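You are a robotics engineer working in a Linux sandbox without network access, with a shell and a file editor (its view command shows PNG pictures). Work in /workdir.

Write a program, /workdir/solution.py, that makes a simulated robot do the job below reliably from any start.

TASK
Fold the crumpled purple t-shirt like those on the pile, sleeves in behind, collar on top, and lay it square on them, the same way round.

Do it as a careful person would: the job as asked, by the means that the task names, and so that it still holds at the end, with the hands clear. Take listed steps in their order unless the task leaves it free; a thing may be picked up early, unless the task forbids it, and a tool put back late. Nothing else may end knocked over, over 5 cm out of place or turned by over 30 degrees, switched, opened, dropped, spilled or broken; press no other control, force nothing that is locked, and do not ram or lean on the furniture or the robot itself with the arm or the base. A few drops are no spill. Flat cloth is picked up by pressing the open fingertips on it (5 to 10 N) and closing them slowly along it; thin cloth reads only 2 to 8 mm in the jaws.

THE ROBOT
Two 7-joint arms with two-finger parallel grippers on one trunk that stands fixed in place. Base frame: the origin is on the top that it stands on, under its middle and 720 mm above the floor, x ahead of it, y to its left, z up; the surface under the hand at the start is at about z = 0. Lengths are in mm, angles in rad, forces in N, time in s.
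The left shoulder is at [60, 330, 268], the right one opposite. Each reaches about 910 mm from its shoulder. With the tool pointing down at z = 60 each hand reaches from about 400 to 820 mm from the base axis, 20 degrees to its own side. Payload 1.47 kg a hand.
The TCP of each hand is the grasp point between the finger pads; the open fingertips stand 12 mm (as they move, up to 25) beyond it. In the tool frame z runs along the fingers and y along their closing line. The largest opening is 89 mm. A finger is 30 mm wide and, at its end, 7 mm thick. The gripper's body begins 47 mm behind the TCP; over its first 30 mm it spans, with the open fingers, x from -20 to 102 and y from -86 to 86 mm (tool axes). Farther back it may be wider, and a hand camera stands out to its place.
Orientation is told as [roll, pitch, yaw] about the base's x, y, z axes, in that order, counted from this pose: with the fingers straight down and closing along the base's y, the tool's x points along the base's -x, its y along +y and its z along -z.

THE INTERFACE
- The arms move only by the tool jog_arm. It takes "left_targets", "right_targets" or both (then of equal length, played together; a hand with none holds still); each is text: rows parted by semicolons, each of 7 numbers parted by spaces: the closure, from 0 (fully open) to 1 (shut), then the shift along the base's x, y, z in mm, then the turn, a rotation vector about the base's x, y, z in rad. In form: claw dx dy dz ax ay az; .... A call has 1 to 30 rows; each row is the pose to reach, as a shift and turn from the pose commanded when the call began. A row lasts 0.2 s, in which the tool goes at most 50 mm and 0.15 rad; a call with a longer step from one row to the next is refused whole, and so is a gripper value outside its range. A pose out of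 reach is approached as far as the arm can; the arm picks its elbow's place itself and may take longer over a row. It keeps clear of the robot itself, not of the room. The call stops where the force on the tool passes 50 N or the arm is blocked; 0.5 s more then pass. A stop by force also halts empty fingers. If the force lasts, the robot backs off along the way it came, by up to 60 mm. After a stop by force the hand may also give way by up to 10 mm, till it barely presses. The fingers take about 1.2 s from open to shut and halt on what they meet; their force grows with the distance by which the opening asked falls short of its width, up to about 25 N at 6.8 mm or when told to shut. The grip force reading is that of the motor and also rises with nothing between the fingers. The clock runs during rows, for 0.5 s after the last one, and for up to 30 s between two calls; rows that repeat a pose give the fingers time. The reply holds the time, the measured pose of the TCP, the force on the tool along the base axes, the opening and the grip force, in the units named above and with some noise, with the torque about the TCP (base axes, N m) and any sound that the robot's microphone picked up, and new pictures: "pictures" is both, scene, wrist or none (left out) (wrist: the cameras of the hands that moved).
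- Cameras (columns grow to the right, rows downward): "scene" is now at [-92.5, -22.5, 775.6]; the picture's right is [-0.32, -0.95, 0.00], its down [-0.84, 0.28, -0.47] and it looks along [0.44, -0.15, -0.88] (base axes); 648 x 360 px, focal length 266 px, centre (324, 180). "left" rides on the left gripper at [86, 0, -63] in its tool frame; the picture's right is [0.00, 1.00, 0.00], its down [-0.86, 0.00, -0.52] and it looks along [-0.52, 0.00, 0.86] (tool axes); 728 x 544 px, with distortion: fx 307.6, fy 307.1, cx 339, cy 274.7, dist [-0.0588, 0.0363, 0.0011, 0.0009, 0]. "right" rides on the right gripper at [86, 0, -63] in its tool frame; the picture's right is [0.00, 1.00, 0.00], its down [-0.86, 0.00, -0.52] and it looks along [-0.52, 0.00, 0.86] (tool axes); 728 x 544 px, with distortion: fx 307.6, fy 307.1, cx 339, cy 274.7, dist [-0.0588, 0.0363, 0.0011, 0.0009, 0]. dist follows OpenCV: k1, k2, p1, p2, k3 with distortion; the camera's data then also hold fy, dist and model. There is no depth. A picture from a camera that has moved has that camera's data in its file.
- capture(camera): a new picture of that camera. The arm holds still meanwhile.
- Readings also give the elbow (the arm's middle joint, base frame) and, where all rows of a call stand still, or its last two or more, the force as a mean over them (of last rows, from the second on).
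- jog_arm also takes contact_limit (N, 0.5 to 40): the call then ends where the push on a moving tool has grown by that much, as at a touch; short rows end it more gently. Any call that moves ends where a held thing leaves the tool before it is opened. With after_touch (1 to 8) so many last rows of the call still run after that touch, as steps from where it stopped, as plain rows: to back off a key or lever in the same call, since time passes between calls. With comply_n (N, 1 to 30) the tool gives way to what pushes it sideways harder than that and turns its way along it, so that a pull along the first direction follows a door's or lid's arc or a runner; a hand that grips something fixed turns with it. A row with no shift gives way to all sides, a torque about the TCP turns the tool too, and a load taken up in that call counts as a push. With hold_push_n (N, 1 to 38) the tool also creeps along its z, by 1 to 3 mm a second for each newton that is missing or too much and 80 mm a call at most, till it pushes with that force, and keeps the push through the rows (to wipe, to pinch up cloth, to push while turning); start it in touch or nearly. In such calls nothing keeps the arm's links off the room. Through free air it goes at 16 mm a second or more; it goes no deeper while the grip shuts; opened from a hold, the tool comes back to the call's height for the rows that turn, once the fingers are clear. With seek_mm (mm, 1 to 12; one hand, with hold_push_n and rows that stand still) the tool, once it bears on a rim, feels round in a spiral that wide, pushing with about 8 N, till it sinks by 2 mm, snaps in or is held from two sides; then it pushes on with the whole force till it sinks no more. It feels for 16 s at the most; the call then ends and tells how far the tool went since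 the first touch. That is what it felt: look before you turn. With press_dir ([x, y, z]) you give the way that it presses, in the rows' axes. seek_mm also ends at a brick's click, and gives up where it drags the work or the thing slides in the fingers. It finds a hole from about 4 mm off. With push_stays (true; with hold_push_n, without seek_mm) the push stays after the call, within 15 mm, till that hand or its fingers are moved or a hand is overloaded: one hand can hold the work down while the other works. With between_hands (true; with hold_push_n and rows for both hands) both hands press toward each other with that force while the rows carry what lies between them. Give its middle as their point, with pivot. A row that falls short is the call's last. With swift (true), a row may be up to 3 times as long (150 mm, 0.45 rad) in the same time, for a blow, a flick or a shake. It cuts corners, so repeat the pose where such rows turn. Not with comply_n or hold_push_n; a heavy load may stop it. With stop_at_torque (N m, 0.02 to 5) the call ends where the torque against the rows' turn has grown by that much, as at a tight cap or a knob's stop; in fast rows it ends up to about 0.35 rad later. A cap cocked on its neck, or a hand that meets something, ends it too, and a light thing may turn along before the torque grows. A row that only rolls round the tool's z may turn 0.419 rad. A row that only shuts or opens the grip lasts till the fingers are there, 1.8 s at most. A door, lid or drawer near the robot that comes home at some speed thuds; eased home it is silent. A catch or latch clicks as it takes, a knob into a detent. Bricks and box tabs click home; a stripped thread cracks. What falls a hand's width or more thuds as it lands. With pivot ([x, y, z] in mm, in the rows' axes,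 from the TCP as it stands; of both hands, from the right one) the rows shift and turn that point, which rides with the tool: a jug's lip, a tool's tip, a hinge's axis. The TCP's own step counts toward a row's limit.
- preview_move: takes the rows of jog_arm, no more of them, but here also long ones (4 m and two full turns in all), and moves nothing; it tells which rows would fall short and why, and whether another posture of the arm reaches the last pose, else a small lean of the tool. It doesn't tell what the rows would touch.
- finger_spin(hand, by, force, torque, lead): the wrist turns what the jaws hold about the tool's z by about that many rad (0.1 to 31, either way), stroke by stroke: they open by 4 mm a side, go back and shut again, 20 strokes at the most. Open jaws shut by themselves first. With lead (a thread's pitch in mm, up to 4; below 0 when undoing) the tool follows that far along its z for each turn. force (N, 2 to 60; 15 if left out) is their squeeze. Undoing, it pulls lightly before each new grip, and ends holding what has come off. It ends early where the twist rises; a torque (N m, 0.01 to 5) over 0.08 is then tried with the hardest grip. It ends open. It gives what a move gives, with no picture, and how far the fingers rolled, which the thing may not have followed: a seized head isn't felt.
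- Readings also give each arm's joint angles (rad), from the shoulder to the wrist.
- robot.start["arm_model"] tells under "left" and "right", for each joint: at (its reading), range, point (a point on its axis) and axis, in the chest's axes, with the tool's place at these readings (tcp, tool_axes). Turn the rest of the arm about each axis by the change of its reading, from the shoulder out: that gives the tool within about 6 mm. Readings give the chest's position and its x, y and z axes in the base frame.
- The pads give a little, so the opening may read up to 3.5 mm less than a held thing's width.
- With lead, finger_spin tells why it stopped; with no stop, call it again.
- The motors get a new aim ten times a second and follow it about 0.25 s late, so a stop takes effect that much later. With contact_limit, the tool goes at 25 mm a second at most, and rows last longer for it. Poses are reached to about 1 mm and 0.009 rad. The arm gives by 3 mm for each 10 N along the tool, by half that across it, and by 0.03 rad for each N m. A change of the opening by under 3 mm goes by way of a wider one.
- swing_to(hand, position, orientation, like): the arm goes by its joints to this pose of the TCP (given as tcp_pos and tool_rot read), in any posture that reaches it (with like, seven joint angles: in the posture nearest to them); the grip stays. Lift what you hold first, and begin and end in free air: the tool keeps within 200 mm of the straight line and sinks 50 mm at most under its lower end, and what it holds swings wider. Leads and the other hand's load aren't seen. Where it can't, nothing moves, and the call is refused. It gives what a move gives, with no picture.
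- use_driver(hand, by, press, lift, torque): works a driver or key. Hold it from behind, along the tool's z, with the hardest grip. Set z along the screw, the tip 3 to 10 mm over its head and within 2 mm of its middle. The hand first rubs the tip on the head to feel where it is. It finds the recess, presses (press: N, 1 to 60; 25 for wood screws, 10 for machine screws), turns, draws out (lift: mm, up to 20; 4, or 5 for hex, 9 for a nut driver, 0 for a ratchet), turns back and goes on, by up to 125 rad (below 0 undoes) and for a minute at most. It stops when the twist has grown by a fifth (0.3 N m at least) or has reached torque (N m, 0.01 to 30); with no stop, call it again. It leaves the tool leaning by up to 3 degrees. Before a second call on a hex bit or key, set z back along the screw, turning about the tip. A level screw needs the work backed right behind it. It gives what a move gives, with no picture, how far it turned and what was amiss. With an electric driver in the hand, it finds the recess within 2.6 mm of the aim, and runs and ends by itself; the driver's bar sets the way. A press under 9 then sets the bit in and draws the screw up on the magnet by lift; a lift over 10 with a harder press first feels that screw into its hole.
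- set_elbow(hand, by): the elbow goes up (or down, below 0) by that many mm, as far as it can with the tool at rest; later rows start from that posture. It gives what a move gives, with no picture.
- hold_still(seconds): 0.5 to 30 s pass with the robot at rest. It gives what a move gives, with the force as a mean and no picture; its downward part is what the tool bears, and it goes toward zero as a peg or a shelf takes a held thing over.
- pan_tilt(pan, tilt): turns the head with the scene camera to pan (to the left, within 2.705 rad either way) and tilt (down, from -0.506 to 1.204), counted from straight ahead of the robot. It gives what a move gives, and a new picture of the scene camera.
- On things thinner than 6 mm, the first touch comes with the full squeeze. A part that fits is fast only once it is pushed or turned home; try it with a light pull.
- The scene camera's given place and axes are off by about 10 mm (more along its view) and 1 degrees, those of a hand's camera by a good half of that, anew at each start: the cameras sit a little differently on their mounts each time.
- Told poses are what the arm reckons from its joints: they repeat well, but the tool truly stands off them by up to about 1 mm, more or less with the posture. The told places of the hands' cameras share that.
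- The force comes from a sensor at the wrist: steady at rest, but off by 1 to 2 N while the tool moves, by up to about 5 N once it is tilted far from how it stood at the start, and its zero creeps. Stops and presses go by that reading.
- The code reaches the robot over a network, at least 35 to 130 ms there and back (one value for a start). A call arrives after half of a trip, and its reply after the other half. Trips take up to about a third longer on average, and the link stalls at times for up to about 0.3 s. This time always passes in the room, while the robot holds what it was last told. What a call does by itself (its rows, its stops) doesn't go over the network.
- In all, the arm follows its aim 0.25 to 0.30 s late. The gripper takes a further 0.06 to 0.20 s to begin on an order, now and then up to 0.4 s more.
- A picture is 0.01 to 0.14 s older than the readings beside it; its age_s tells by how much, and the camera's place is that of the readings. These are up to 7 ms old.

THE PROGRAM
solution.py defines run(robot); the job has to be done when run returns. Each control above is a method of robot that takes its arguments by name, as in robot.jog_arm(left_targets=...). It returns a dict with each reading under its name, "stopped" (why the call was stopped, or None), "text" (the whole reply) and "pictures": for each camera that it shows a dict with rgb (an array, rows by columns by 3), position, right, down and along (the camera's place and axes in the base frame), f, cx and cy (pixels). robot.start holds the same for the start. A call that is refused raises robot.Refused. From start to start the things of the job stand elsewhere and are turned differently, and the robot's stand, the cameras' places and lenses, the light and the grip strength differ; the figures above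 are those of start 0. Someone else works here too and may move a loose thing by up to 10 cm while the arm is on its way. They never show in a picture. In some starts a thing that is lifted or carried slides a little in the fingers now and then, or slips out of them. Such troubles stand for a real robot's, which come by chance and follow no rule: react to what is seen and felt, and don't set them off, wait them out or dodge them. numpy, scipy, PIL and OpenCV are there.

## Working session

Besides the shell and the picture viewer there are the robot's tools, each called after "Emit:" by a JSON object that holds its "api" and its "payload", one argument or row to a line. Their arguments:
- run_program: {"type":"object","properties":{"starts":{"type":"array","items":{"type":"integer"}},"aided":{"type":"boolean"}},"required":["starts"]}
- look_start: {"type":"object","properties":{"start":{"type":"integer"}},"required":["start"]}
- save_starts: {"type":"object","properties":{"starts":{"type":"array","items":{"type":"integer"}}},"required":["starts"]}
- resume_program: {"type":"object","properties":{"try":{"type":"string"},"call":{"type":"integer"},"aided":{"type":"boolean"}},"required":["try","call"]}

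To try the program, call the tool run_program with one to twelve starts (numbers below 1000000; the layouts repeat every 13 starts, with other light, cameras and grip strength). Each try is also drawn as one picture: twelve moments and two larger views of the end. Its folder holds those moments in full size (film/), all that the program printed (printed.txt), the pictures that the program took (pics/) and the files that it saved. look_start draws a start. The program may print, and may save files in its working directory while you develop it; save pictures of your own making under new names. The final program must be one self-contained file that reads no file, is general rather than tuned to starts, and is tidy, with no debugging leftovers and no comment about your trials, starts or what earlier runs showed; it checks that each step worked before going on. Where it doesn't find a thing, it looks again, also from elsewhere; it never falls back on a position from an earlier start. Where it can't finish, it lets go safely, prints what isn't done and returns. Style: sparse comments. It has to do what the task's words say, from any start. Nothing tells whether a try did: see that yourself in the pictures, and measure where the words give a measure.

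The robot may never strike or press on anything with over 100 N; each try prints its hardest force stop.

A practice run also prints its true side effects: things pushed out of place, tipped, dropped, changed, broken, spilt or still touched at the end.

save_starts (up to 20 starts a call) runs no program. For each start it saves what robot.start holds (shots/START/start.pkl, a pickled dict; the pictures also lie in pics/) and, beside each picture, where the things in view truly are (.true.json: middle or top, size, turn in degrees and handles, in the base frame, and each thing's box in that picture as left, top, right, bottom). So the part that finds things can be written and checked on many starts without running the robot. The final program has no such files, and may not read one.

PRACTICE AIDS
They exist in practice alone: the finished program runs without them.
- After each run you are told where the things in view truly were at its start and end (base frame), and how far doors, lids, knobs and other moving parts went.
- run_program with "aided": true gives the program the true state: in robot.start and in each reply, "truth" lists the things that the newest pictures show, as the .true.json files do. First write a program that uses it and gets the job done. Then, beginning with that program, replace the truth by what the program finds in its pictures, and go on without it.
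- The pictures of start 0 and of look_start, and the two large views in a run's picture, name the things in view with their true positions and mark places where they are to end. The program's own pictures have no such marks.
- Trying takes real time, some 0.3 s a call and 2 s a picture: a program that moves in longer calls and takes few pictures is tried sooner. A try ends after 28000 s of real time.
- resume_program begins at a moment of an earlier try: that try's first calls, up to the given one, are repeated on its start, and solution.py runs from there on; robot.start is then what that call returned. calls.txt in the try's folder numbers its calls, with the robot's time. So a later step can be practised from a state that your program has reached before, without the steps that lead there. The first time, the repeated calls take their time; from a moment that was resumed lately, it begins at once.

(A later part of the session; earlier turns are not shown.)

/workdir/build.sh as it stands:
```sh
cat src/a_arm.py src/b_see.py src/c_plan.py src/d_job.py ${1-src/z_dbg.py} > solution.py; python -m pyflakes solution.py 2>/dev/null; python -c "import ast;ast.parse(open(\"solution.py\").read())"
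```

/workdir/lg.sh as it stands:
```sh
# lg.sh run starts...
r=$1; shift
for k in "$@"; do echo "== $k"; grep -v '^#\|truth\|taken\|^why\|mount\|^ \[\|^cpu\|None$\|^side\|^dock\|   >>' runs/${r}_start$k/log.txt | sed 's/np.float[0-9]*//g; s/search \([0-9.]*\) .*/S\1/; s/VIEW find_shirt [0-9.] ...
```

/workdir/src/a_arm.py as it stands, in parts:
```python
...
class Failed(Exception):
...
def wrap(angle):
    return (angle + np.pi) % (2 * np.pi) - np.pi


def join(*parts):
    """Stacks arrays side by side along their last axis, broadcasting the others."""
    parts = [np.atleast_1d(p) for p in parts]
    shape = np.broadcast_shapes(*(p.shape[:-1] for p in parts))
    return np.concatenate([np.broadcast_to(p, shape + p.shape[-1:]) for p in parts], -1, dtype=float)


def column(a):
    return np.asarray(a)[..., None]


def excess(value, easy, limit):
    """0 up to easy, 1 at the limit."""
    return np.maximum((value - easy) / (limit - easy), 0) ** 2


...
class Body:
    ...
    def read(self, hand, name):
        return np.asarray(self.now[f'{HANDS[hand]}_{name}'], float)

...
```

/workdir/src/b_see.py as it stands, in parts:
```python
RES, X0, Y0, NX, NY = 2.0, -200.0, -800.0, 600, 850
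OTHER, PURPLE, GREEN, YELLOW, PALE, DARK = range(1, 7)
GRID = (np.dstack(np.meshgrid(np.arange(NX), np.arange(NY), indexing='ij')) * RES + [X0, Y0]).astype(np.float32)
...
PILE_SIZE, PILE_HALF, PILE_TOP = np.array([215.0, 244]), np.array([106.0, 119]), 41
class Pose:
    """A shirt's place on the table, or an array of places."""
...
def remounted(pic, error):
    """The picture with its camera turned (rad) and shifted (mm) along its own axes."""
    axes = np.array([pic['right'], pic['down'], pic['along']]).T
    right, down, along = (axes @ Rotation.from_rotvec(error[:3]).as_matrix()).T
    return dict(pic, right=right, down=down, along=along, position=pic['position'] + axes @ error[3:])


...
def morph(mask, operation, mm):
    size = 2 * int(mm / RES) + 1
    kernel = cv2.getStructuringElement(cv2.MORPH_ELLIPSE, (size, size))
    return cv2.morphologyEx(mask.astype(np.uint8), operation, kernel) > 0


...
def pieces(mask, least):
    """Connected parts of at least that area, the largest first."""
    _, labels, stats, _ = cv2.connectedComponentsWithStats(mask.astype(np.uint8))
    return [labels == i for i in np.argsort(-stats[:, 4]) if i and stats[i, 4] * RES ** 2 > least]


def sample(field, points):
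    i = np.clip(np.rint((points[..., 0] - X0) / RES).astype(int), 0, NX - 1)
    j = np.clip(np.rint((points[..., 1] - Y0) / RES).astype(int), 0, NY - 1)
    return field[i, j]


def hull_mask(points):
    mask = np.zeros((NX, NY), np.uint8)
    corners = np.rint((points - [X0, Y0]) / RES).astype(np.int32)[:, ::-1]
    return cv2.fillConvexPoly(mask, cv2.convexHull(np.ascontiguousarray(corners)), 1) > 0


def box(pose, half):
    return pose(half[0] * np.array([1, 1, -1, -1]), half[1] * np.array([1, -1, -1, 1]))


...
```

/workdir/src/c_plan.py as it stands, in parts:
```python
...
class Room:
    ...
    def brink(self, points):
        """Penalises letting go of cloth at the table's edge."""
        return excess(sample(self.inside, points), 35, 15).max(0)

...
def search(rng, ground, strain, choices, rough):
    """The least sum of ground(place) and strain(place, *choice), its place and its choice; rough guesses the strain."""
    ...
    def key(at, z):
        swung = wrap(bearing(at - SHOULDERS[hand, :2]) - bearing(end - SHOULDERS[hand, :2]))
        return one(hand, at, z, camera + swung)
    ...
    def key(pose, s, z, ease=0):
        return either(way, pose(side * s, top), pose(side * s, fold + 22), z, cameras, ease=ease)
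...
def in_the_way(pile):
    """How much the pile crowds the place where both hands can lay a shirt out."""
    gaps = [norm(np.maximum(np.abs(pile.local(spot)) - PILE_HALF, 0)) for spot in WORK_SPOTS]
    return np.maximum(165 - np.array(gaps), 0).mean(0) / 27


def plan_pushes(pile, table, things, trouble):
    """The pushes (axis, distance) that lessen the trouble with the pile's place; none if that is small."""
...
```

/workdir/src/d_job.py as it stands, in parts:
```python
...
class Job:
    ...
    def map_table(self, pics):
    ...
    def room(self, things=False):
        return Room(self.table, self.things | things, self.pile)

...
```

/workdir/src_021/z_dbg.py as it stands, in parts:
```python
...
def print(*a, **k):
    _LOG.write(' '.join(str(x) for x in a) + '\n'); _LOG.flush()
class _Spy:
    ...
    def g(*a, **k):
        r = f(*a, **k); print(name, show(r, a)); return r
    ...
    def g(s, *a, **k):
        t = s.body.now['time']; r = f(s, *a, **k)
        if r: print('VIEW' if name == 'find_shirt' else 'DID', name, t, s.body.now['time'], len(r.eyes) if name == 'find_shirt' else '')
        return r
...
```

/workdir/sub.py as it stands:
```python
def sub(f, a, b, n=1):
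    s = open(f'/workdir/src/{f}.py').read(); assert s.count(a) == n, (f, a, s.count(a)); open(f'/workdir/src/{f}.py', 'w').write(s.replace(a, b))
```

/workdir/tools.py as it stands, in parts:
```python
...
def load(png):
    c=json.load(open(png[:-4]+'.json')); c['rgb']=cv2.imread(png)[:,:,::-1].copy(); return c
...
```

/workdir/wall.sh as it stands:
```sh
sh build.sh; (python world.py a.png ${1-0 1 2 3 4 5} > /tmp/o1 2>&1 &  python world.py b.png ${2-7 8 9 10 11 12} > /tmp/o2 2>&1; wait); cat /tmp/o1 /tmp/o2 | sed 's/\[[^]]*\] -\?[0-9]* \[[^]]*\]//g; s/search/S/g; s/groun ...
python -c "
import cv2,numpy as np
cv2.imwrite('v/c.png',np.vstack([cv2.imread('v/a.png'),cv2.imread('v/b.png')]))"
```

View /workdir/runs/027_start94/pics/000_scene.png

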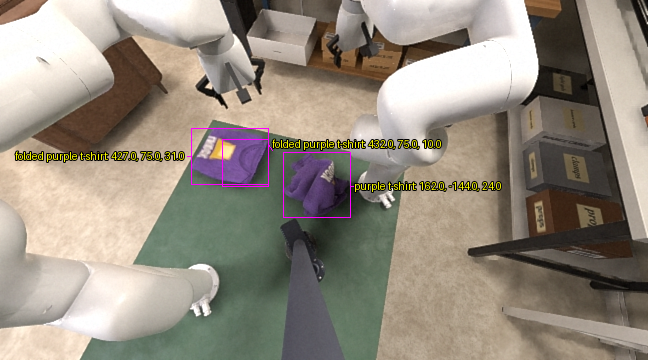

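```bash
cd /workdir && cat world.py; sh lg.sh 026 94 | head -60
```

```text
"""Stand-in world: drawn cloth states + kinematics. usage: world.py layouts..."""
import sys,os,time,glob,pickle,runpy,cv2,numpy as np
from fake import Fake,Rot,R0
import tcal as G
from tools import load,grid
V=lambda *a: np.array(a,float)
def table_of(k):
    k=0 if k==6 else k
    f=f'/workdir/v/table{k}.npy'
    if not os.path.exists(f):
        m=np.any([G.morph(G.View([load(p)],0).kind==G.GREEN,cv2.MORPH_OPEN,8) for p in glob.glob(f'/workdir/runs/014_start{k}/pics/*.png')],0)
        np.save(f,cv2.boxPoints(cv2.minAreaRect(G.GRID[G.pieces(m,1e5)[0]])))
    return np.load(f)
PU,YE,WH,GR=(120,60,160),(240,200,60),(235,235,235),(70,110,80)
def mirror(p): return np.array(p+[(-a,b) for a,b in p[::-1]],float)
KEY=[(mirror([(35,-105),(47,-176)]),YE),(mirror([(50,-183),(50,-221)]),WH)]
DIAG=[(np.array([(-172,-467),(-174,-190),(-212,-209),(-267,-117),(-145,-46),(-68,-13),(-56,-2),(-45,-9),(-30,-14),(0,-17),(30,-14),(45,-9),(56,-2),(68,-13),(145,-46),(267,-117),(212,-209),(174,-191)],float),PU)]+KEY
HALF=[(mirror([(0,-10),(56,0),(174,-18),(174,-60),(260,-130),(205,-210),(174,-190),(174,-244)]),PU)]+KEY
FLAT=[(mirror([(0,-17),(30,-14),(45,-9),(56,-2),(68,-13),(145,-46),(267,-117),(212,-209),(174,-191),(174,-467)]),PU)]+KEY
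PILE=[(mirror([(103,-30+3),(101,-250+3)])+[0,27],PU)]+[(p+[0,5],c) for p,c in KEY]
class World(Fake):
    def __init__(s,k):
        super().__init__(k,lambda n:[]); s.table=table_of(k); t=G.T[k]; s.pile=G.Pose(t[:2],np.radians(t[2]+90)); s.k=k
        import json
        c=[t for f in ('scene','left','right') for t in json.load(open(f'/workdir/shots/{k}/pics/000_{f}.true.json'))['things'] if t['name']=='purple t-shirt'][0]
        m=V(*c['centre'][:2]); s.shirt=[(m+0.8*(np.array(c['corners'])[:,:2]-m),PU)]
        s.claw={'left':0,'right':0}; s.path=[]; s.ims=[]; s.rng=np.random.default_rng(k); s.t=0
        s.mount={}
        for h in s.ch:
            p,R=s.pose(h); c=s.start['pictures'][h]; s.mount[h]=(R.T@(c['position']-p),R.T@np.array([c['right'],c['down'],c['along']]).T)
        s.start['pictures']={h:s.shot(h) for h in ('left','right')}|{'scene':s.start['pictures']['scene']}
    def pose(s,h):
        p,R,_,_=s.ch[h].forward(s.q[h]); return p[0],R[0]
    def render(s,c):
        H,W=c['rgb'].shape[:2]; im=np.full((H,W,3),(200,190,170),np.uint8)
        def fill(P,z,col):
            P=np.concatenate([np.linspace(a,b,25) for a,b in zip(P,np.roll(P,-1,0))])
            d=np.c_[P,np.full(len(P),z)]-c['position']; ax=np.array([c['right'],c['down'],c['along']]); q=d@ax.T
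            q[:,2]=np.maximum(q[:,2],np.hypot(q[:,0],q[:,1])/2.2)
            cv2.fillPoly(im,[np.rint(G.project(c,(q@ax+c['position']).astype(np.float32))).astype(np.int32)],col)
        fill(s.table,0,GR)
        for P,col in s.shirt: fill(P,5,col)
        for P,col in PILE: fill(s.pile.shifted(0,110)(*P.T),35,col)
        return dict(c,rgb=im)
    def shot(s,h):
        p,R=s.pose(h); a=R@s.mount[h][1]
        return s.render(dict(s.st['pictures'][h],position=p+R@s.mount[h][0],right=a[:,0],down=a[:,1],along=a[:,2]))
    def capture(s,camera): return dict(text='',stopped=None,pictures={camera:s.shot(camera)})
    def pan_tilt(s,pan,tilt):
        a=V(np.cos(pan)*np.cos(tilt),np.sin(pan)*np.cos(tilt),-np.sin(tilt)); r=V(np.sin(pan),-np.cos(pan),0)
        return dict(s.reply(),pictures={'scene':s.render(dict(s.st['pictures']['scene'],along=a,right=r,down=np.cross(a,r)))})
    def reply(s):
        r=super().reply(); r['pictures']={}; r['time']=round(s.t,1)
        for h in s.ch: r[h+'_finger_gap']=max(6.,89*(1-s.claw[h]))
        return r
    def swing_to(s,**k): s.t+=2; return super().swing_to(**k)
    def snap(s,label):
        im=np.full((G.NX,G.NY,3),200,np.uint8); P=lambda a:[np.array([G.px(p) for p in a])]
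        cv2.fillPoly(im,P(s.table),GR[::-1])
        for A,col in [(s.pile.shifted(0,110)(*A.T),c) for A,c in PILE]+s.shirt: cv2.fillPoly(im,P(A),col[::-1])
        for c in ((60,330),(60,-330),(0,0)): cv2.circle(im,G.px(c),30,(255,255,255),-1)
        for h,col in (('left',(0,0,255)),('right',(255,200,0))):
            A=[p[:2] for hh,p in s.path if hh==h]
            if A: cv2.polylines(im,P(A),False,col,3); cv2.circle(im,G.px(A[0]),8,col,-1)
        im=cv2.resize(im[50:520,100:780][::-1,::-1],None,fx=.4,fy=.4,interpolation=cv2.INTER_AREA); cv2.putText(im,f'{s.k} {label}',(3,14),0,.5,(0,0,0)); s.ims.append(im); s.path=[]
    def jog_arm(s,**k):
        hs=[h for h in s.ch if h+'_targets' in k]; tip=lambda h:s.pose(h)[0]+25*s.pose(h)[1][:,2]
        was={h:s.claw[h] for h in hs}; p0={h:tip(h) for h in hs}
        for h in hs:
            p,R=s.pose(h); last=np.zeros(7)
            for row in k[h+'_targets'].split(';'):
                v=np.array(row.split(),float); assert np.linalg.norm(v[1:4]-last[1:4])<=50 and (Rot.from_rotvec(v[4:])*Rot.from_rotvec(last[4:]).inv()).magnitude()<=0.15,(v,last)
                last=v; s.q[h]=s.ch[h].solve(s.q[h],p[None]+v[1:4],(Rot.from_rotvec(v[4:]).as_matrix()@R)[None],3,w=V(1,1,.3,1,1,1,1)); s.claw[h]=v[0]
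                if v[0]>0.99 or (v[0]==0 and tip(h)[2]<10): s.path.append((h,tip(h)))
        s.t+=0.5+0.2*len(k[hs[0]+'_targets'].split(';'))
        h=hs[0]
        if s.claw[h]==0 and p0[h][2]<10 and tip(h)[2]<10:
            d=(tip(h)-p0[h])[:2]; s.pile=G.Pose(s.pile.at+d-30*G.unit(d),s.pile.angle); s.snap('push')
        if was[h]>.99 and s.claw[h]<.9 and s.path:
            A=[p for hh,p in s.path if hh==h]; d=G.unit(next((A[-1]-a)[:2] for a in A[::-1] if G.norm((A[-1]-a)[:2])>70)); at=np.mean([tip(x)[:2] for x in hs],0); F=G.Pose(at+d*(max(a[2] for a in A[-8:] if G.norm((A[-1]-a)[:2])<6)-A[-1][2]),G.bearing(d))
            span=G.norm(tip(hs[0])-tip(hs[-1]))
            if len(hs)==1:
                Q=np.array(A)[::-1,:2]; u=np.r_[0,np.cumsum(G.norm(np.diff(Q,axis=0)))]; f=lambda l:V(np.interp(-l,u,Q[:,0]),np.interp(-l,u,Q[:,1]))
                s.shirt=[(np.array([f(l)+a*G.perp(G.unit(f(l)-f(l-30))) for a,l in mirror([(5,0),(70,-200),(70,-380),(10,-500)])]),PU)]; lab='trail'
            elif span>330:
                sg=s.rng.choice([1,-1]); u=V(.782,.623); s.face=s.rng.random()<.5
                if s.rng.random()<.6: s.shirt=[(F(sg*((P-[47.5,-292])@u),-((P-[47.5,-292])@G.perp(u))),c) for P,c in DIAG[:3 if s.face else 1]]; lab='A'
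                else: s.shirt=[(F(*mirror([(265,0),(265,-30),(174,-70),(174,-320)]).T),PU)]+([(F.shifted(0,145)(*P.T),c) for P,c in [(mirror([(41,-145),(47,-176)]),YE),KEY[1]]] if s.face else []); lab="B"; s.fr=F.shifted(0,145)
                lab+=' up' if s.face else ' down'
            elif span>230:
                B=[p for hh,p in s.path if hh!=h]; m0=(A[0]+B[0])[:2]/2; top=max(p[2] for p in A); waist=top<420
                c0=s.shirt[0][0].mean(0); d0=(s.fr.l*-1) if waist else m0-c0
                cr=lambda a,b: a[0]*b[1]-a[1]*b[0]>0
                s.face^=cr(d0,A[0][:2]-m0)!=cr(d,A[-1][:2]-at)
                s.fr=F.reversed().shifted(0,237) if waist else F.shifted(0,54) if span<280 else F.reversed().shifted(0,448)
                s.shirt=[(s.fr(*P.T),c) for P,c in (HALF if waist else FLAT)[:3 if s.face else 1]]; lab=('half' if waist else 'flat')+(' up' if s.face else ' down')
            else: s.shirt=[]; lab='side'
            s.snap(lab)
        r=s.reply()
        if k.get('pictures'): r['pictures']={h:s.shot(h) for h in hs}
        return r
if __name__=='__main__':
    rows=[]
    for k in map(int,sys.argv[2:]):
        os.makedirs(f'/tmp/d/start{k}',exist_ok=True); os.chdir(f'/tmp/d/start{k}'); w=World(k); t=time.time()
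        g={}; exec(compile(open('/workdir/solution.py').read(),'/workdir/solution.py','exec'),g); g['mount_errors']=lambda shots: np.zeros((2,6)); g['ROUNDS']=8; g['Job'].inspect=lambda s,*a: True; g['Job'].view_packet=lambda s: g['View']([s.look(g['box'](s.pile, g['PILE_HALF']), 41, 380)[0]], 35)
        g['run'](w); g['_LOG'].close()
        print(k,'real',round(time.time()-t),'sim',round(w.t),' | '.join(l.strip()[:110] for l in open('log.txt') if l[0]!='#' and not l.startswith(('half','face','find_','VIEW','cpu','hems','inspect'))))
        rows+=(w.ims+[np.zeros((188,272,3),np.uint8)]*14)[:7*int(os.environ.get("R",1))]
    cv2.imwrite('/workdir/v/'+sys.argv[1],grid(rows,7))
== 94
|V 57.8 1|MAKE_ROOM
V 84.5 1|S1.33|S1.01|TRAIL
V 125.1 1|face 0.00 [0. 0.] [0.02]|S3.36|SPREAD
V 168.6 2|face 0.00 [0. 0.] [0.02]|S0.79|S0.89|TRAIL
V 211.8 1|S3.45|SPREAD
V 249.8 1|S0.66|S0.57|TRAIL
V 289.7 1|S0.55|S0.70|TRAIL
V 320.0 1|S5.62|SPREAD
V 355.7 1|S0.52|S0.56|TRAIL
V 398.5 1|S0.91|S0.67|TRAIL
V 443.6 1|half -219.53 -39.01 36.29 1.65 -342.97 1.17 -506.95 17.82|shoulders [179. 208.] 158|S3.24|FLATTEN
V 491.7 1|S0.48|S2.37|TRAIL
V 522.4 1|S3.41|SPREAD
V 563.5 1|shoulders [319. 178.] 134|S0.56|S0.78|TRAIL
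V 599.6 1|S3.24|SPREAD
V 643.5 2|face 0.04 [0. 0.] [0.]|shoulders [315. 258.] 124|S0.65|S0.51|TRAIL
V 688.6 1|half -423.14 -89.82 65.72 -0.86 0.0 321.57 -54.43 418.59|S0.54|S0.76|TRAIL
V 730.3 1|half -366.20 -83.99 51.18 -1.13 0.0 0.0 -56.38 465.85|face 0.16 [-95.31 151.64] [0.2]|S3.44|SPREAD
V 764.3 1|face 0.04 [0. 0.] [0.]|face 0.14 [  0.   140.78] [0.06]|S0.65|S0.69|TRAIL
V 800.2 1|S0.57|S0.83|TRAIL
V 834.5 1|S4.48|SPREAD
V 871.7 1|S0.56|S0.53|TRAIL
V 915.5 1|half -276.05 -53.57 9.27 -0.61 -183.16 244.65 -184.16 329.50|face 0.14 [-113.84  102.53] [0.12]|S0.56|S0.76|TRAIL
V 959.2 1|face 0.35 [-131.65  135.4 ] [0.2]|S3.29|SPREAD|Not done: the shirt is not folded|
```

```bash
cd /workdir && time R=2 sh wall.sh "3" "10"
```

```text
3 real 15 sim 318 dock ((1.589245), [(0, (-60.0)), (1, (-60.0))]) | make_room | S 0.91 g 0.01  | S 0.68 g 0.19  | trail | S 3.02 g 0.03  | why | why 3:strain1=0.5(q7 1.7) 4:strain1=0.5(q7 1.7) | spread | S 5.74 g 0.01  | why 0:strain1=0.6(q7 0.0) 3:strain0=0.7(q7 2.7) 4:strain0=0.7(q7 2.7) | flatten | S 2.49 g 0.03  | why | flatten | S 4.48 g 1.16  | why | why 0:clash=1.0 1:clash=0.8 1:strain0=1.1(q7 1.8) 2:clash=1.3 3:clash=0.7 4:clash=0.8 6:clash=0.9 | fold_half | side -51.0 [21.   12.26 19.67 10.23  9.64 11.47  7.82 11.29 24.46 11.72 25.26 12.94  9.35 11.13  2.56 10.73] | fold_sides 
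10 real 14 sim 322 dock ((1.857954), [(0, (-75.0)), (1, (-60.0))]) | make_room | S 1.86 g 0.06  | S 0.92 g 0.19  | trail | S 3.52 g 0.05  | why | why | spread | S 4.68 g 0.03  | why | flatten | S 2.87 g 0.04  | why | flatten | S 3.02 g 0.32  | why 6:strain1=0.5(q7 0.1) 7:strain1=0.5(q7 0.1) | why 0:clash=1.2 1:clash=0.9 2:clash=0.9 3:clash=0.5 4:clash=0.6 5:clash=0.6 6:clash=1.0 | fold_half | side -51.0 [21.54 11.25 21.49 10.51 12.35 10.09 14.83 12.13 22.68 12.49 22.81 11.93  9.31 11.52  1.57 11.19] | fold_sides 
real	0m17.518s
user	0m24.773s
sys	0m1.462s
```

View /workdir/v/c.png

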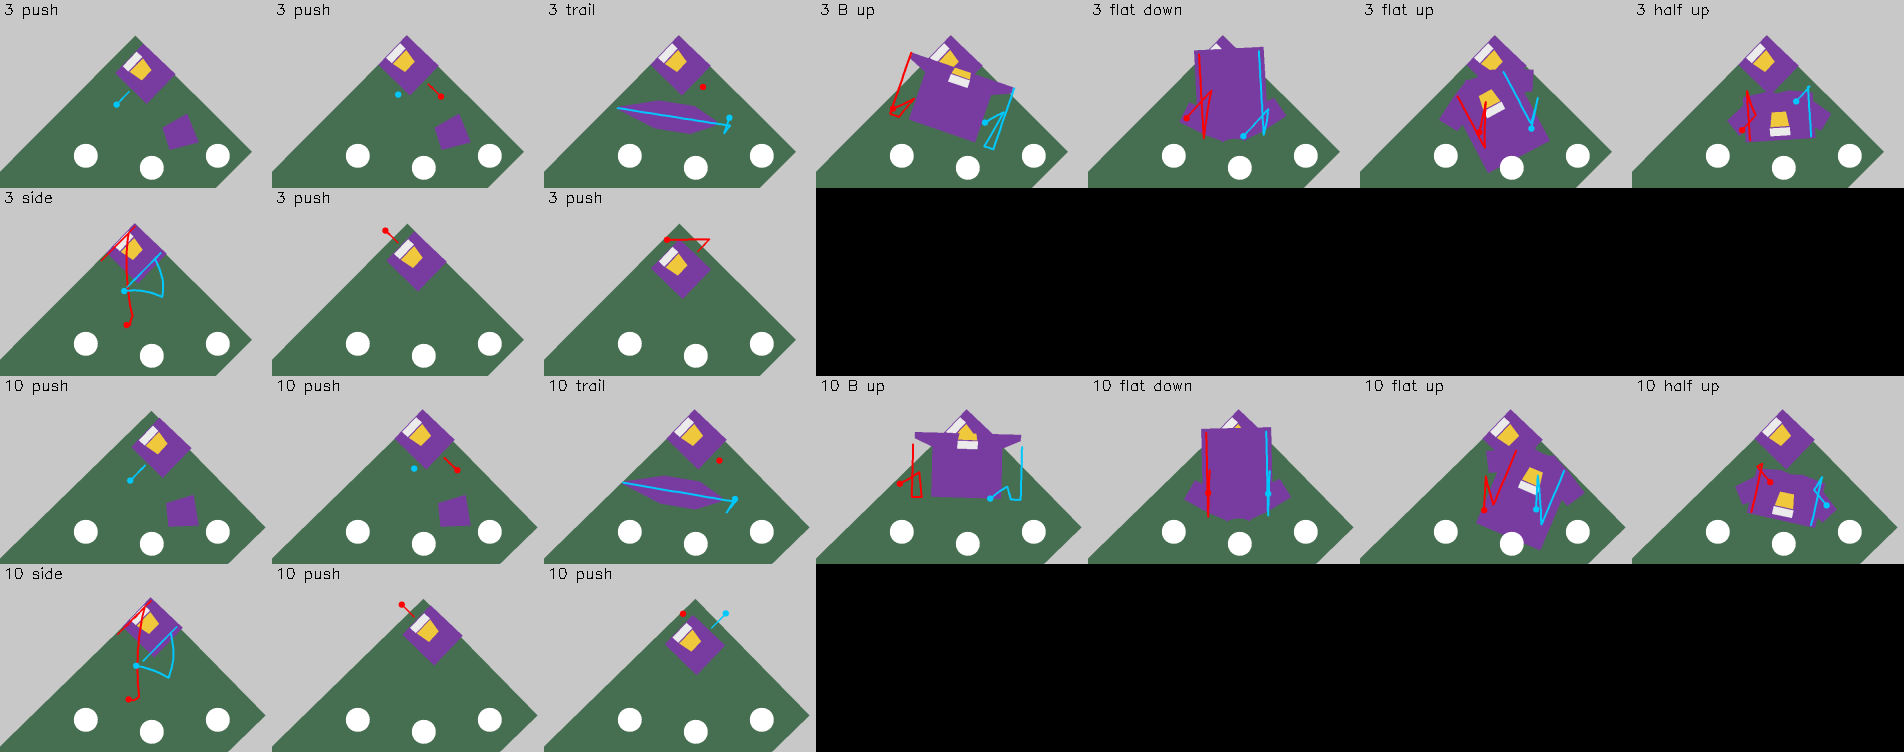

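```bash
cd /workdir && cat pinches.py; cat spans.py; cat mkset.py | head -60; cat ex.sh; cat ex/common.py; cat ex/e4.py
```

```text
import sys,re,glob
from tools import *
# pinches.py out run starts kinds [R res]: view before each step of these kinds with the pinch spots, and the view after it
out,run=sys.argv[1],sys.argv[2]; ims=[]; kinds=sys.argv[4].split(','); R=int(sys.argv[5]) if len(sys.argv)>5 else 330; res=float(sys.argv[6]) if len(sys.argv)>6 else 1.4
exec(''.join(open(f'src/{n}.py').read() for n in ('a_arm','b_see')))
def rect(pic,c):
    u=np.arange(R,-R,-res); X,Y=np.meshgrid(c[0]+u,c[1]+u,indexing='ij')
    im=cv2.remap(pic['rgb'],project(pic,np.dstack([X,Y,X*0+6]).astype(np.float32)),None,cv2.INTER_CUBIC)[:,:,::-1]
    return np.clip(im*1.3,0,255).astype(np.uint8)
for k in sys.argv[3].split(','):
    r=run
    if ':' in k: r,k=k.split(':')
    d=f'runs/{r}_start{k}'; T=open(d+'/log.txt').read(); m=re.search(r'mount_errors \[\[(.*?)\]\n \[(.*?)\]\]',T)
    err=np.array([[float(x) for x in g.split()] for g in m.groups()])/[57,57,57,1,1,1]
    pics=sorted(glob.glob(d+'/pics/*.png')); nums=[int(p.split('/')[-1][:3]) for p in pics if 'scene' not in p]; caps=[x for x in nums if nums.count(x)==1]
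    cs=None; pend=None; got=[]
    for l in T.split('\n'):
        if '>> taken' in l: got.append(caps.pop(0))
        m=re.search(r"own_corners': (\[\[.*?\]\]).*neck': (\[.*?\])",l)
        if m: cs=np.array(eval(m.group(1))+[eval(m.group(2))])
        if 'jog_arm' in l: js.append([(np.array(eval(a)),float(g)) for a,g in re.findall(r'[LR] (\[.*?\]) g(\S+)',l)]) if 'js' in globals() else 0
        if l.startswith('VIEW'):
            n=got[-int(l.split()[-1])]; f=[p for p in pics if int(p.split('/')[-1][:3])==n][-1]; pic=remounted(load(f),err[int('right' in f)])
            c=cs[:4,:2].mean(0) if cs is not None else np.array([330,0.]); im=rect(pic,c); js=[]
            px=lambda p,c=c:(int((c[1]+R-p[1])/res),int((c[0]+R-p[0])/res))
            if cs is not None:
                for p,t in zip(cs,'HHSSN'): cv2.putText(im,t,(px(p)[0]-4,px(p)[1]+4),0,0.45,(255,255,255),1)
            cv2.putText(im,f's{k} {n}',(3,14),0,0.5,(0,255,255),1)
            if pend is not None:
                a=im.copy()
                for p,g in pend: cv2.circle(a,px(p),5,(255,255,0),1)
                if len(sys.argv)<=7: ims.append(a)
                pend=None
        if l.startswith('DID') and l.split()[1] in kinds:
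            j=[i for i,x in enumerate(js) if any(g<12 and p[2]<45 and g>0.3 for p,g in x)]
            j=[i for i in j if all(g<12 for p,g in js[i])] or j
            for p,g in js[j[0]]:
                cv2.circle(im,px(p),4,(0,0,255),-1); cv2.putText(im,str(g),px(p+[8,-8,0]),0,0.5,(0,255,255),1)
            cv2.putText(im,l.split()[1],(3,32),0,0.5,(0,255,255),1); ims.append(im); pend=js[-2]
cv2.imwrite(out,grid(ims,int(1900*res/R/2))); print(len(ims))
import glob,re,sys,numpy as np
for d in sorted(glob.glob('runs/0*_start*')):
    if d[5:8] not in sys.argv[1:]: continue
    L=open(d+'/log.txt').read().split('\n'); out=[]; js=[]; t=None
    for l in L:
        if l.startswith('   truth {'): t=eval(l[9:])
        if l.startswith('VIEW'): js=[]; t0=t
        if 'jog_arm' in l: js.append(np.array([eval(a) for a in re.findall(r'[LR] (\[.*?\]) g',l)]))
        if l.startswith('DID'):
            k=l.split()[1]
            if k=='spread':
                C=np.array(t0['own_corners']+[t0['neck']])[:,:2]; D=np.linalg.norm(js[1][:,None,:2]-C,axis=2)
                out.append('sp(%s %d>%d)'%(''.join('HHSSN'[x.argmin()] if x.min()<60 else 'hhssn'[x.argmin()] for x in D),np.linalg.norm(js[1][0]-js[1][1]),np.linalg.norm(js[-3][0]-js[-3][1])))
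            elif k=='trail':
                C=np.array(t0['own_corners']+[t0['neck']])[:,:2]; j=js[1]; x=np.linalg.norm(j[j[:,2].argmin(),:2]-C,axis=1)
                out.append('tr(%s)'%('HHSSN'[x.argmin()] if x.min()<60 else 'hhssn'[x.argmin()]))
            else: out.append(k.upper()[:6])
    print(d[5:],' '.join(out))
import sys,re,glob,zlib
from tools import *
exec(''.join(open(f'src/{n}.py').read() for n in ('a_arm','b_see')))
out=[]
for run in sys.argv[2:]:
  for d in sorted(glob.glob(f'runs/{run}_start*')):
    k=int(d.split('start')[1]); T=open(d+'/log.txt').read(); m=re.search(r'mount_errors \[\[(.*?)\]\n \[(.*?)\]\]',T)
    err=np.array([[float(x) for x in g.split()] for g in m.groups()])/[57,57,57,1,1,1]
    pics=sorted(glob.glob(d+'/pics/*.png')); nums=[int(p.split('/')[-1][:3]) for p in pics if 'scene' not in p]; caps=[x for x in nums if nums.count(x)==1]
    table=hull_mask(np.load(f'v/table{0 if k%13==6 else k%13}.npy')); things=np.any([norm(GRID - at) < r for at, r in zip((*SHOULDERS[:, :2], 0), (64, 64, 52))], 0)
    got=[]; did=''
    for l in T.split('\n'):
        if '>> taken' in l: n=caps.pop(0); got.append([p for p in pics if int(p.split('/')[-1][:3])==n][-1])
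        m=re.match(r'   truth pile (\[.*\]) (.*)',l)
        if m and eval(m.group(1))[2]>20: pile=(*eval(m.group(1))[:2],float(m.group(2)))
        if l.startswith('   truth {'): t=eval(l[9:])
        if l.startswith('DID'): did=l.split()[1]
        if l.startswith('VIEW'):
            w=l.split(); fs=got[-(int(w[4]) if len(w)>4 else 1):]
            out.append(dict(name=f'{run[1:]}s{k} {n}',files=fs,err=err,pile=pile,k=k,truth=t,after=did)); did=''
pickle.dump(out,open(sys.argv[1],'wb')); print(len(out))
cat src/a_arm.py src/b_see.py src/c_plan.py src/d_job.py src/z_dbg.py ex/common.py ex/$1.py > solution.py; python -c "import ast;ast.parse(open(\"solution.py\").read())"

def setup(robot, src):
    import re
    job = Job(robot)
    T = open(f'/workdir/runs/{src}/log.txt').read()
    m = re.search(r'mount_errors \[\[(.*?)\]\n \[(.*?)\]\]', T)
    job.errors = np.array([[float(x) for x in g.split()] for g in m.groups()]) / [57, 57, 57, 1, 1, 1]
    t = [t for t in robot.start['truth'] if t['name'].startswith('folded') and t['centre'][2] > 20]
    t = (t[0]['centre'], t[0]['yaw']) if t else [(eval(a), float(b)) for a, b in re.findall(r'   truth pile (\[.*\]) (.*)', T) if eval(a)[2] > 20][0]
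    job.pile = Pose(t[0][:2], np.radians(t[1] + 90))
    k = int(src.split('start')[1]) % 13
    job.table = hull_mask(np.load(f'/workdir/v/table{0 if k == 6 else k}.npy'))
    job.things = np.any([norm(GRID - at) < r for at, r in zip((*SHOULDERS[:, :2], 0), (64, 64, 52))], 0)
    print('mount_errors', job.errors * [57, 57, 57, 1, 1, 1])
    return job

def stereo(job, label):
    hand, state = viewpoint(box(job.pile, PILE_HALF), PILE_TOP, 300)
    job.body.travel(state)
    ns = []
    for d in ((0, 0), (-60, 50), (-60, -50)):
        s = state.copy(); s[hand, :2] += d
        if d != (0, 0): job.body.glide((hand,), [s], step=45)
        job.picture(hand)
    top = [t['top_z'] for t in SPY.truth if t['name'] == 'purple t-shirt']
    print('STEREO', label, top)

def old_view(job, src, name):
    import json
    f = f'/workdir/runs/{src}/pics/{name}'
    c = json.load(open(f + '.json')); c['rgb'] = cv2.imread(f + '.png')[:, :, ::-1].copy()
    return View([remounted(c, job.errors[int('right' in name)])], 6).single_out(job.pile, job.table)

_side_keys = side_keys
def work(self):
    job = setup(self.body.robot, EX_SRC); self.__dict__ = job.__dict__
    glide = job.body.glide
    def spy(hands, keys, *a, **k):
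        if k.get('step') in (34, 28):
            keys = [x.copy() for x in keys]
            for x in keys[2:] if k['step'] == 34 else keys[:2]: x[1, 2] += EX_RAISE / 2; x[0, 2] -= EX_RAISE / 2
        if k.get('step') == 34:
            job.body.call('pan_tilt', pan=0.0, tilt=0.6)
        r = glide(hands, keys, *a, **k)
        if k.get('step') == 34:
            job.body.call('capture', camera='scene')
        return r
    job.body.glide = spy
    view = View([job.picture(EX_HAND)], 6).single_out(job.pile, job.table)
    print('VIEW find_shirt 0 0 1')
    print('DID fold_sides' if job.fold_sides(view) else 'no')
    job.inspect(9)
    for c in box(job.pile, PILE_HALF):
        job.look(c + 0.3 * (box(job.pile, PILE_HALF) - job.pile.at), PILE_TOP, 380)
Job.work = work
```

```bash
cd /workdir && python pinches.py v/a.png 026 88,114 spread 330 2.1
```

```text
24
```

View /workdir/v/a.png

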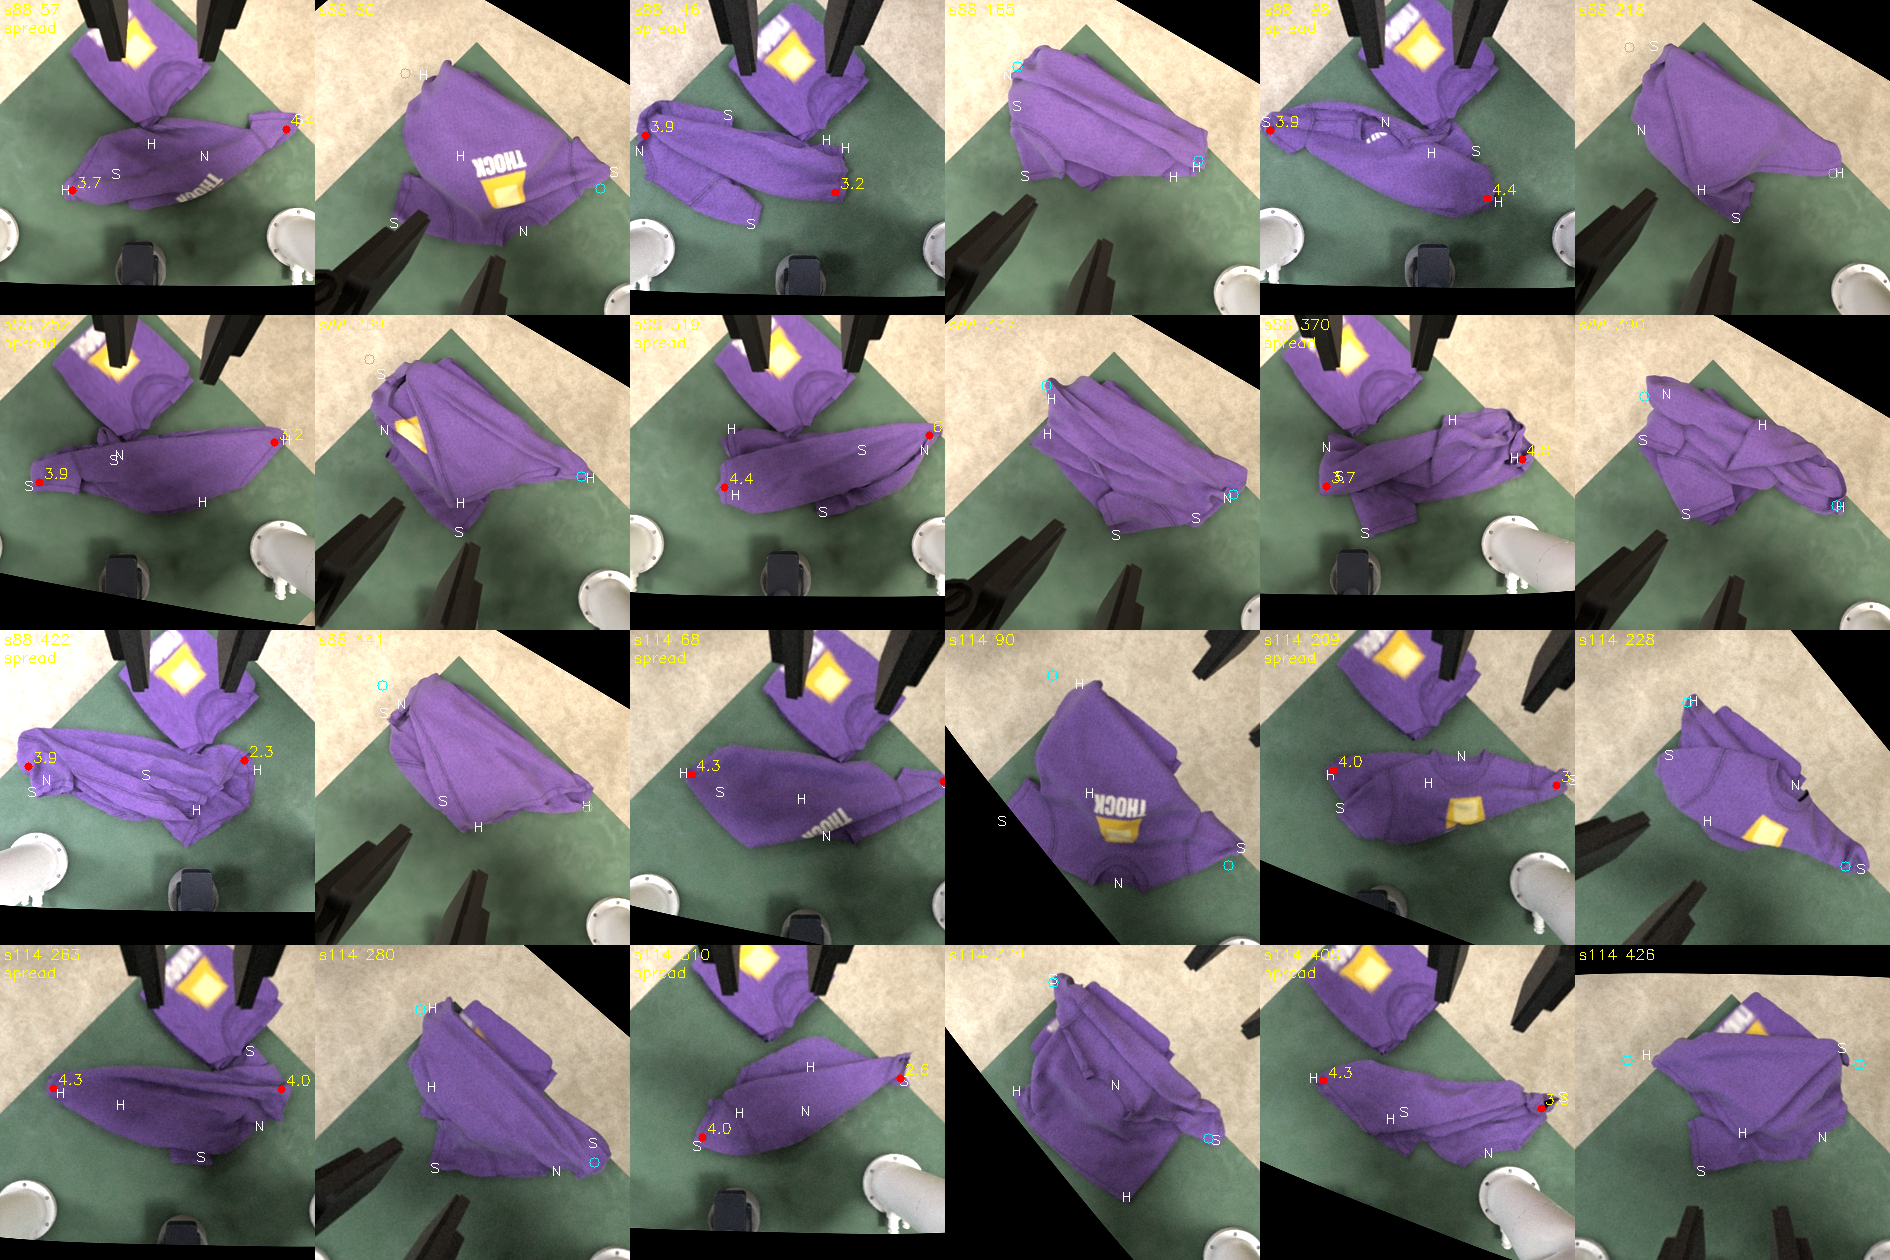

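```bash
cd /workdir && grep -h "^dock" runs/026_start88/log.txt | head -12; for k in 81 101 114 94; do grep -h "^dock" runs/026_start$k/log.txt | head -1; done; cat > /tmp/t.py <<'E'
import sys,re,glob
sys.path.insert(0,'/workdir')
from tools import *
exec(''.join(open(f'src/{n}.py').read() for n in ('a_arm','b_see','c_plan','d_job')))
ims=[]
for k in (88,114,101):
    d=f'runs/026_start{k}'; T=open(d+'/log.txt').read(); m=re.search(r'mount_errors \[\[(.*?)\]\n \[(.*?)\]\]',T)
    err=np.array([[float(x) for x in g.split()] for g in m.groups()])/[57,57,57,1,1,1]
    pics=sorted(glob.glob(d+'/pics/*.png'))[:13]
    j=Job.__new__(Job); j.seen=np.zeros((NX,NY),bool)
    P=[load(p) if 'scene' in p else remounted(load(p),err[int('right' in p)]) for p in pics if not p.endswith('000_scene.png')]
    j.map_table(P[:10])
    im=np.zeros((NX,NY,3),np.uint8); im[j.table]=(90,90,90); im[j.seen]=(0,160,0); im[j.things]=(0,0,255)
    t=[(eval(a),float(b)) for a,b in re.findall(r'   truth pile (\[.*\]) (.*)',T) if eval(a)[2]>20][0]
    pile=Pose(t[0][:2],np.radians(t[1]+90)); im[hull_mask(box(pile,PILE_HALF))]=(200,0,200)
    print(k,t,in_the_way(pile),plan_pushes(pile,j.table,j.things,in_the_way))
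    ims.append(im[::-1,::-1][100:550,100:750])
cv2.imwrite('v/a.png',np.hstack(ims))
E
python /tmp/t.py
```

```text
dock (np.float64(2.7948413436860915), [])
dock (np.float64(2.7948413436860915), [])
dock (np.float64(2.7948413436860915), [])
dock (np.float64(2.7948413436860915), [])
dock (np.float64(2.7948413436860915), [])
dock (np.float64(2.7948413436860915), [])
dock (np.float64(2.7948413436860915), [])
dock (np.float64(2.7948413436860915), [])
dock (np.float64(2.7948413436860915), [])
dock (np.float64(2.7948413436860915), [])
dock (np.float64(2.7948413436860915), [])
dock (np.float64(2.7948413436860915), [])
dock (np.float32(2.1190002), [(0, np.float64(-45.0)), (1, np.float64(-45.0))])
dock (np.float32(2.4880903), [(0, np.float64(-45.0)), (1, np.float64(-60.0))])
dock (np.float32(2.1960332), [(0, np.float64(-90.0))])
dock (np.float32(2.3034265), [(1, np.float64(-45.0))])
dock (np.float64(2.80776008636264), [])
88 ([427.0, 5.0, 31.0], 136.0) 3.80776008636264 []
dock (np.float32(2.1414797), [(0, np.float64(-90.0))])
114 ([427.0, 5.0, 31.0], 136.0) 3.80776008636264 [(0, np.float64(-90.0))]
dock (np.float32(2.5114534), [(0, np.float64(-45.0)), (1, np.float64(-60.0))])
101 ([427.0, 5.0, 31.0], 136.0) 3.80776008636264 [(0, np.float64(-45.0)), (1, np.float64(-60.0))]
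```

View /workdir/v/a.png

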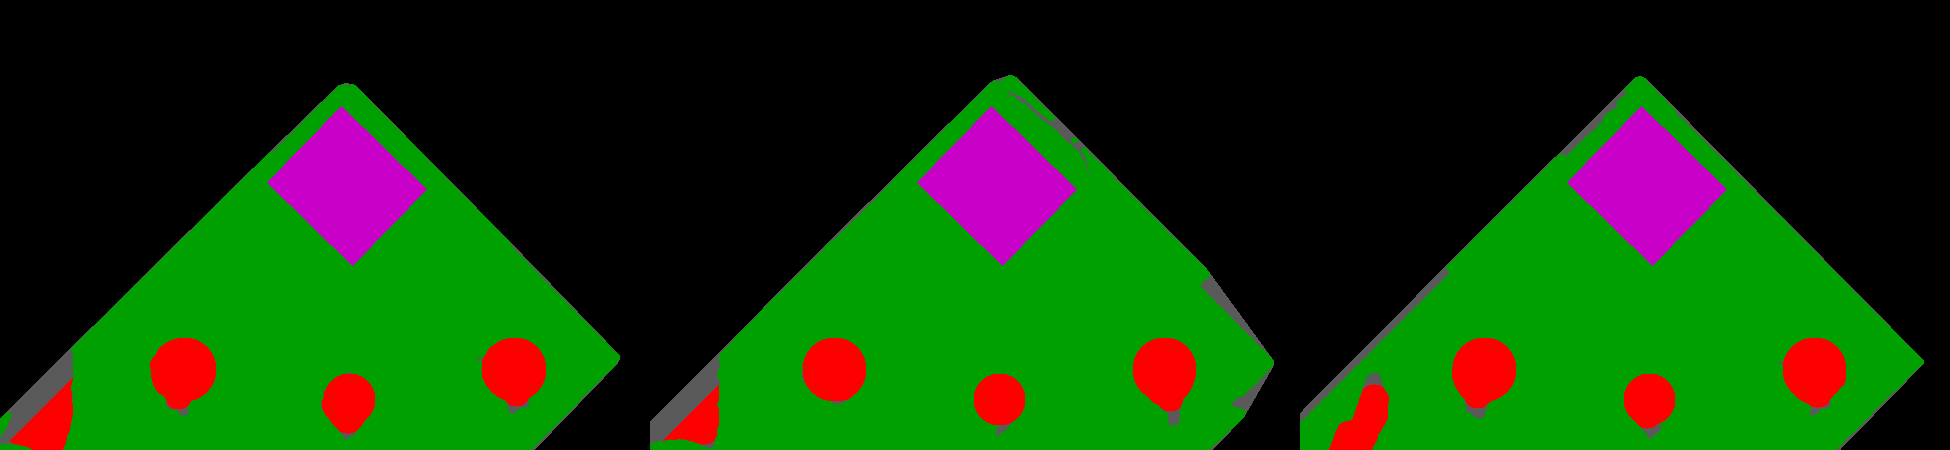

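```bash
cd /workdir && cp -r src src_026 && python - <<'E'
from sub import sub
sub('d_job', """        self.seen = np.zeros((NX, NY), bool)
""", """        self.green, self.covered = np.zeros((2, NX, NY), bool)
""")
sub('d_job', """            self.seen |= morph(view.kind == GREEN, cv2.MORPH_OPEN, 6) | view.cloth
        top = pieces(morph(self.seen, cv2.MORPH_CLOSE, 25), 1e5)
        if not top:
            raise Failed('the table was not seen')
        self.table = hull_mask(GRID[top[0]])
""", """            self.green |= morph(view.kind == GREEN, cv2.MORPH_OPEN, 6)
            self.covered |= view.cloth
        top = pieces(morph(self.green | self.covered, cv2.MORPH_CLOSE, 25), 1e5)
        if not top:
            raise Failed('the table was not seen')
        self.table = hull_mask(GRID[top[0] & self.green])
""")
sub('c_plan', "excess(sample(inside, swept), -5, -25)", "excess(sample(inside, swept), -15, -40)")
sub('b_see', "-143, -202, -234", "-143, -202, -236")
sub('b_see', "[0, -20]) / 22, abs(wrap(key.angle - pile.angle)) / 0.2)", "[0, -20]) / 30, abs(wrap(key.angle - pile.angle)) / 0.25)")
sub('b_see', "abs(top) < 19", "-19 < top < 24")
sub('d_job', "            if (sleeves or far) and not", "            if (sleeves and span > 385 or far) and not")
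sub('d_job', "+ room.brink(place(column([-110, 110]), -40 - short)))", "+ room.brink(place(column([-110, 110]), -40 - short)) + 2 * room.brink(place(column([-60, 60]), -short)))")
E
R=1 sh wall.sh "3 0 1 2" "10 5 8 12"
```

```text
3 real 13 sim 326 dock ((1.4154756), [(0, (-75.0)), (1, (-60.0))]) | make_room | S 0.84 g 0.00  | S 0.62 g 0.19  | trail | S 3.09 g 0.03  | why | why | spread | S 5.89 g 0.01  | why 0:strain1=0.6(q7 -0.0) 3:strain0=0.9(q7 2.6) 4:strain0=0.9(q7 2.6) | flatten | S 2.68 g 0.03  | why 0:strain1=0.6(q7 2.6) | flatten | S 3.78 g 1.00  | why | why 0:clash=1.0 1:clash=0.7 1:strain0=0.6(q7 1.7) 2:clash=1.1 3:clash=0.6 4:clash=0.7 6:clash=0.9 | fold_half | side -51.0 [22.39 13.3  22.55 10.67  9.63 11.76  7.67 11.66 24.83 12.17 25.81 13.45  9.33 11.32  1.87 10.94] | fold_sides 
0 real 14 sim 218 dock ((0.7584355108275036), []) | S 0.44 g 0.11  | S 0.26 g 0.09  | trail | dock ((0.7584355108275036), []) | S 1.29 g 0.14  | spread | dock ((0.7584355108275036), []) | S 1.40 g 0.03  | flatten | dock ((0.7584355108275036), []) | S 0.53 g 0.15  | fold_half | dock ((0.7584355108275036), []) | side -51.0 [18.08 19.11 26.26 25.33  9.84  9.85  2.65  0.3  24.74 23.48 26.33 24.49  9.68  9.75  2.48  2.53] | fold_sides 
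1 real 10 sim 212 S 0.27 g 0.08  | S 0.15 g 0.09  | trail | S 0.39 g 0.01  | spread | S 0.73 g 0.03  | flatten | S 0.27 g 0.12  | fold_half | side -51.0 [27.86 19.32 27.19 24.95  0.93  0.94  1.62  0.93 25.56 18.95 26.36 25.44  0.09  0.16  0.66  0.09] | fold_sides 
2 real 12 sim 275 S 0.15 g 0.07  | S 0.21 g 0.00  | trail | S 0.33 g 0.01  | spread | S 0.07 g 0.04  | flatten | dock ((2.1155431), [(1, (255.0)), (0, (60.0))]) | S 0.51 g 0.04  | fold_half | dock ((2.1227927), [(1, (255.0)), (0, (60.0))]) | side -51.0 [16.58 17.03 18.36 18.48  1.74  1.42  2.28  1.72 14.62 13.96 19.31 17.61  1.86  1.89  1.41  0.22] | fold_sides 
10 real 13 sim 317 dock ((1.4659604), [(0, (-90.0)), (1, (-60.0))]) | make_room | S 1.86 g 0.06  | S 0.72 g 0.03  | trail | S 3.48 g 0.03  | why | why | spread | S 4.64 g 0.02  | why | flatten | S 2.75 g 0.04  | why | flatten | S 2.50 g 0.28  | why | why 0:clash=1.0 1:clash=0.7 1:strain0=0.6(q7 1.5) 2:clash=0.8 4:clash=0.5 5:clash=0.6 6:clash=0.9 | fold_half | side -51.0 [21.8  11.18 21.72 10.76 11.63 10.   14.18 11.36 22.49 12.16 22.68 11.84  9.32 11.77  1.59 11.47] | fold_sides 
5 real 9 sim 216 S 3.68 g 0.03  | why 0:strain0=3.2(q7 0.3) 1:strain0=0.8(q7 0.3) | S 1.31 g 0.19  | trail | S 0.96 g 0.06  | spread | S 0.60 g 0.04  | flatten | S 0.47 g 0.02  | fold_half | side -51.0 [12.13 10.   11.99  1.07 27.33 27.18 29.03 29.14 12.17  9.74 12.09  0.46 10.11 20.19 19.41 30.52] | fold_sides 
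8 real 9 sim 213 S 0.43 g 0.02  | S 0.25 g 0.03  | trail | S 2.38 g 0.02  | why | why | spread | S 1.93 g 0.08  | flatten | S 1.34 g 0.15  | fold_half | side -51.0 [21.47 12.72 21.04 11.26 10.94 11.04  2.    1.54 20.28 10.66 20.68 14.38 11.68 11.66  3.22  1.63] | fold_sides 
12 real 13 sim 251 S 2.12 g 0.04  | why 0:strain0=1.5(q7 0.7) | S 1.72 g 0.04  | S 0.25 g 0.00  | S 0.54 g 0.00  | trail | S 0.97 g 0.09  | spread | S 0.50 g 0.03  | flatten | dock ((0.81353474), [(0, (90.0))]) | S 0.67 g 0.03  | fold_half | dock ((0.8533378), [(0, (90.0))]) | side -51.0 [12.21 10.33 12.32  0.76 19.53 19.2  21.75 26.83 10.17  9.99  2.98  0.6  10.25 12.61 19.94 21.45] | fold_sides 
```

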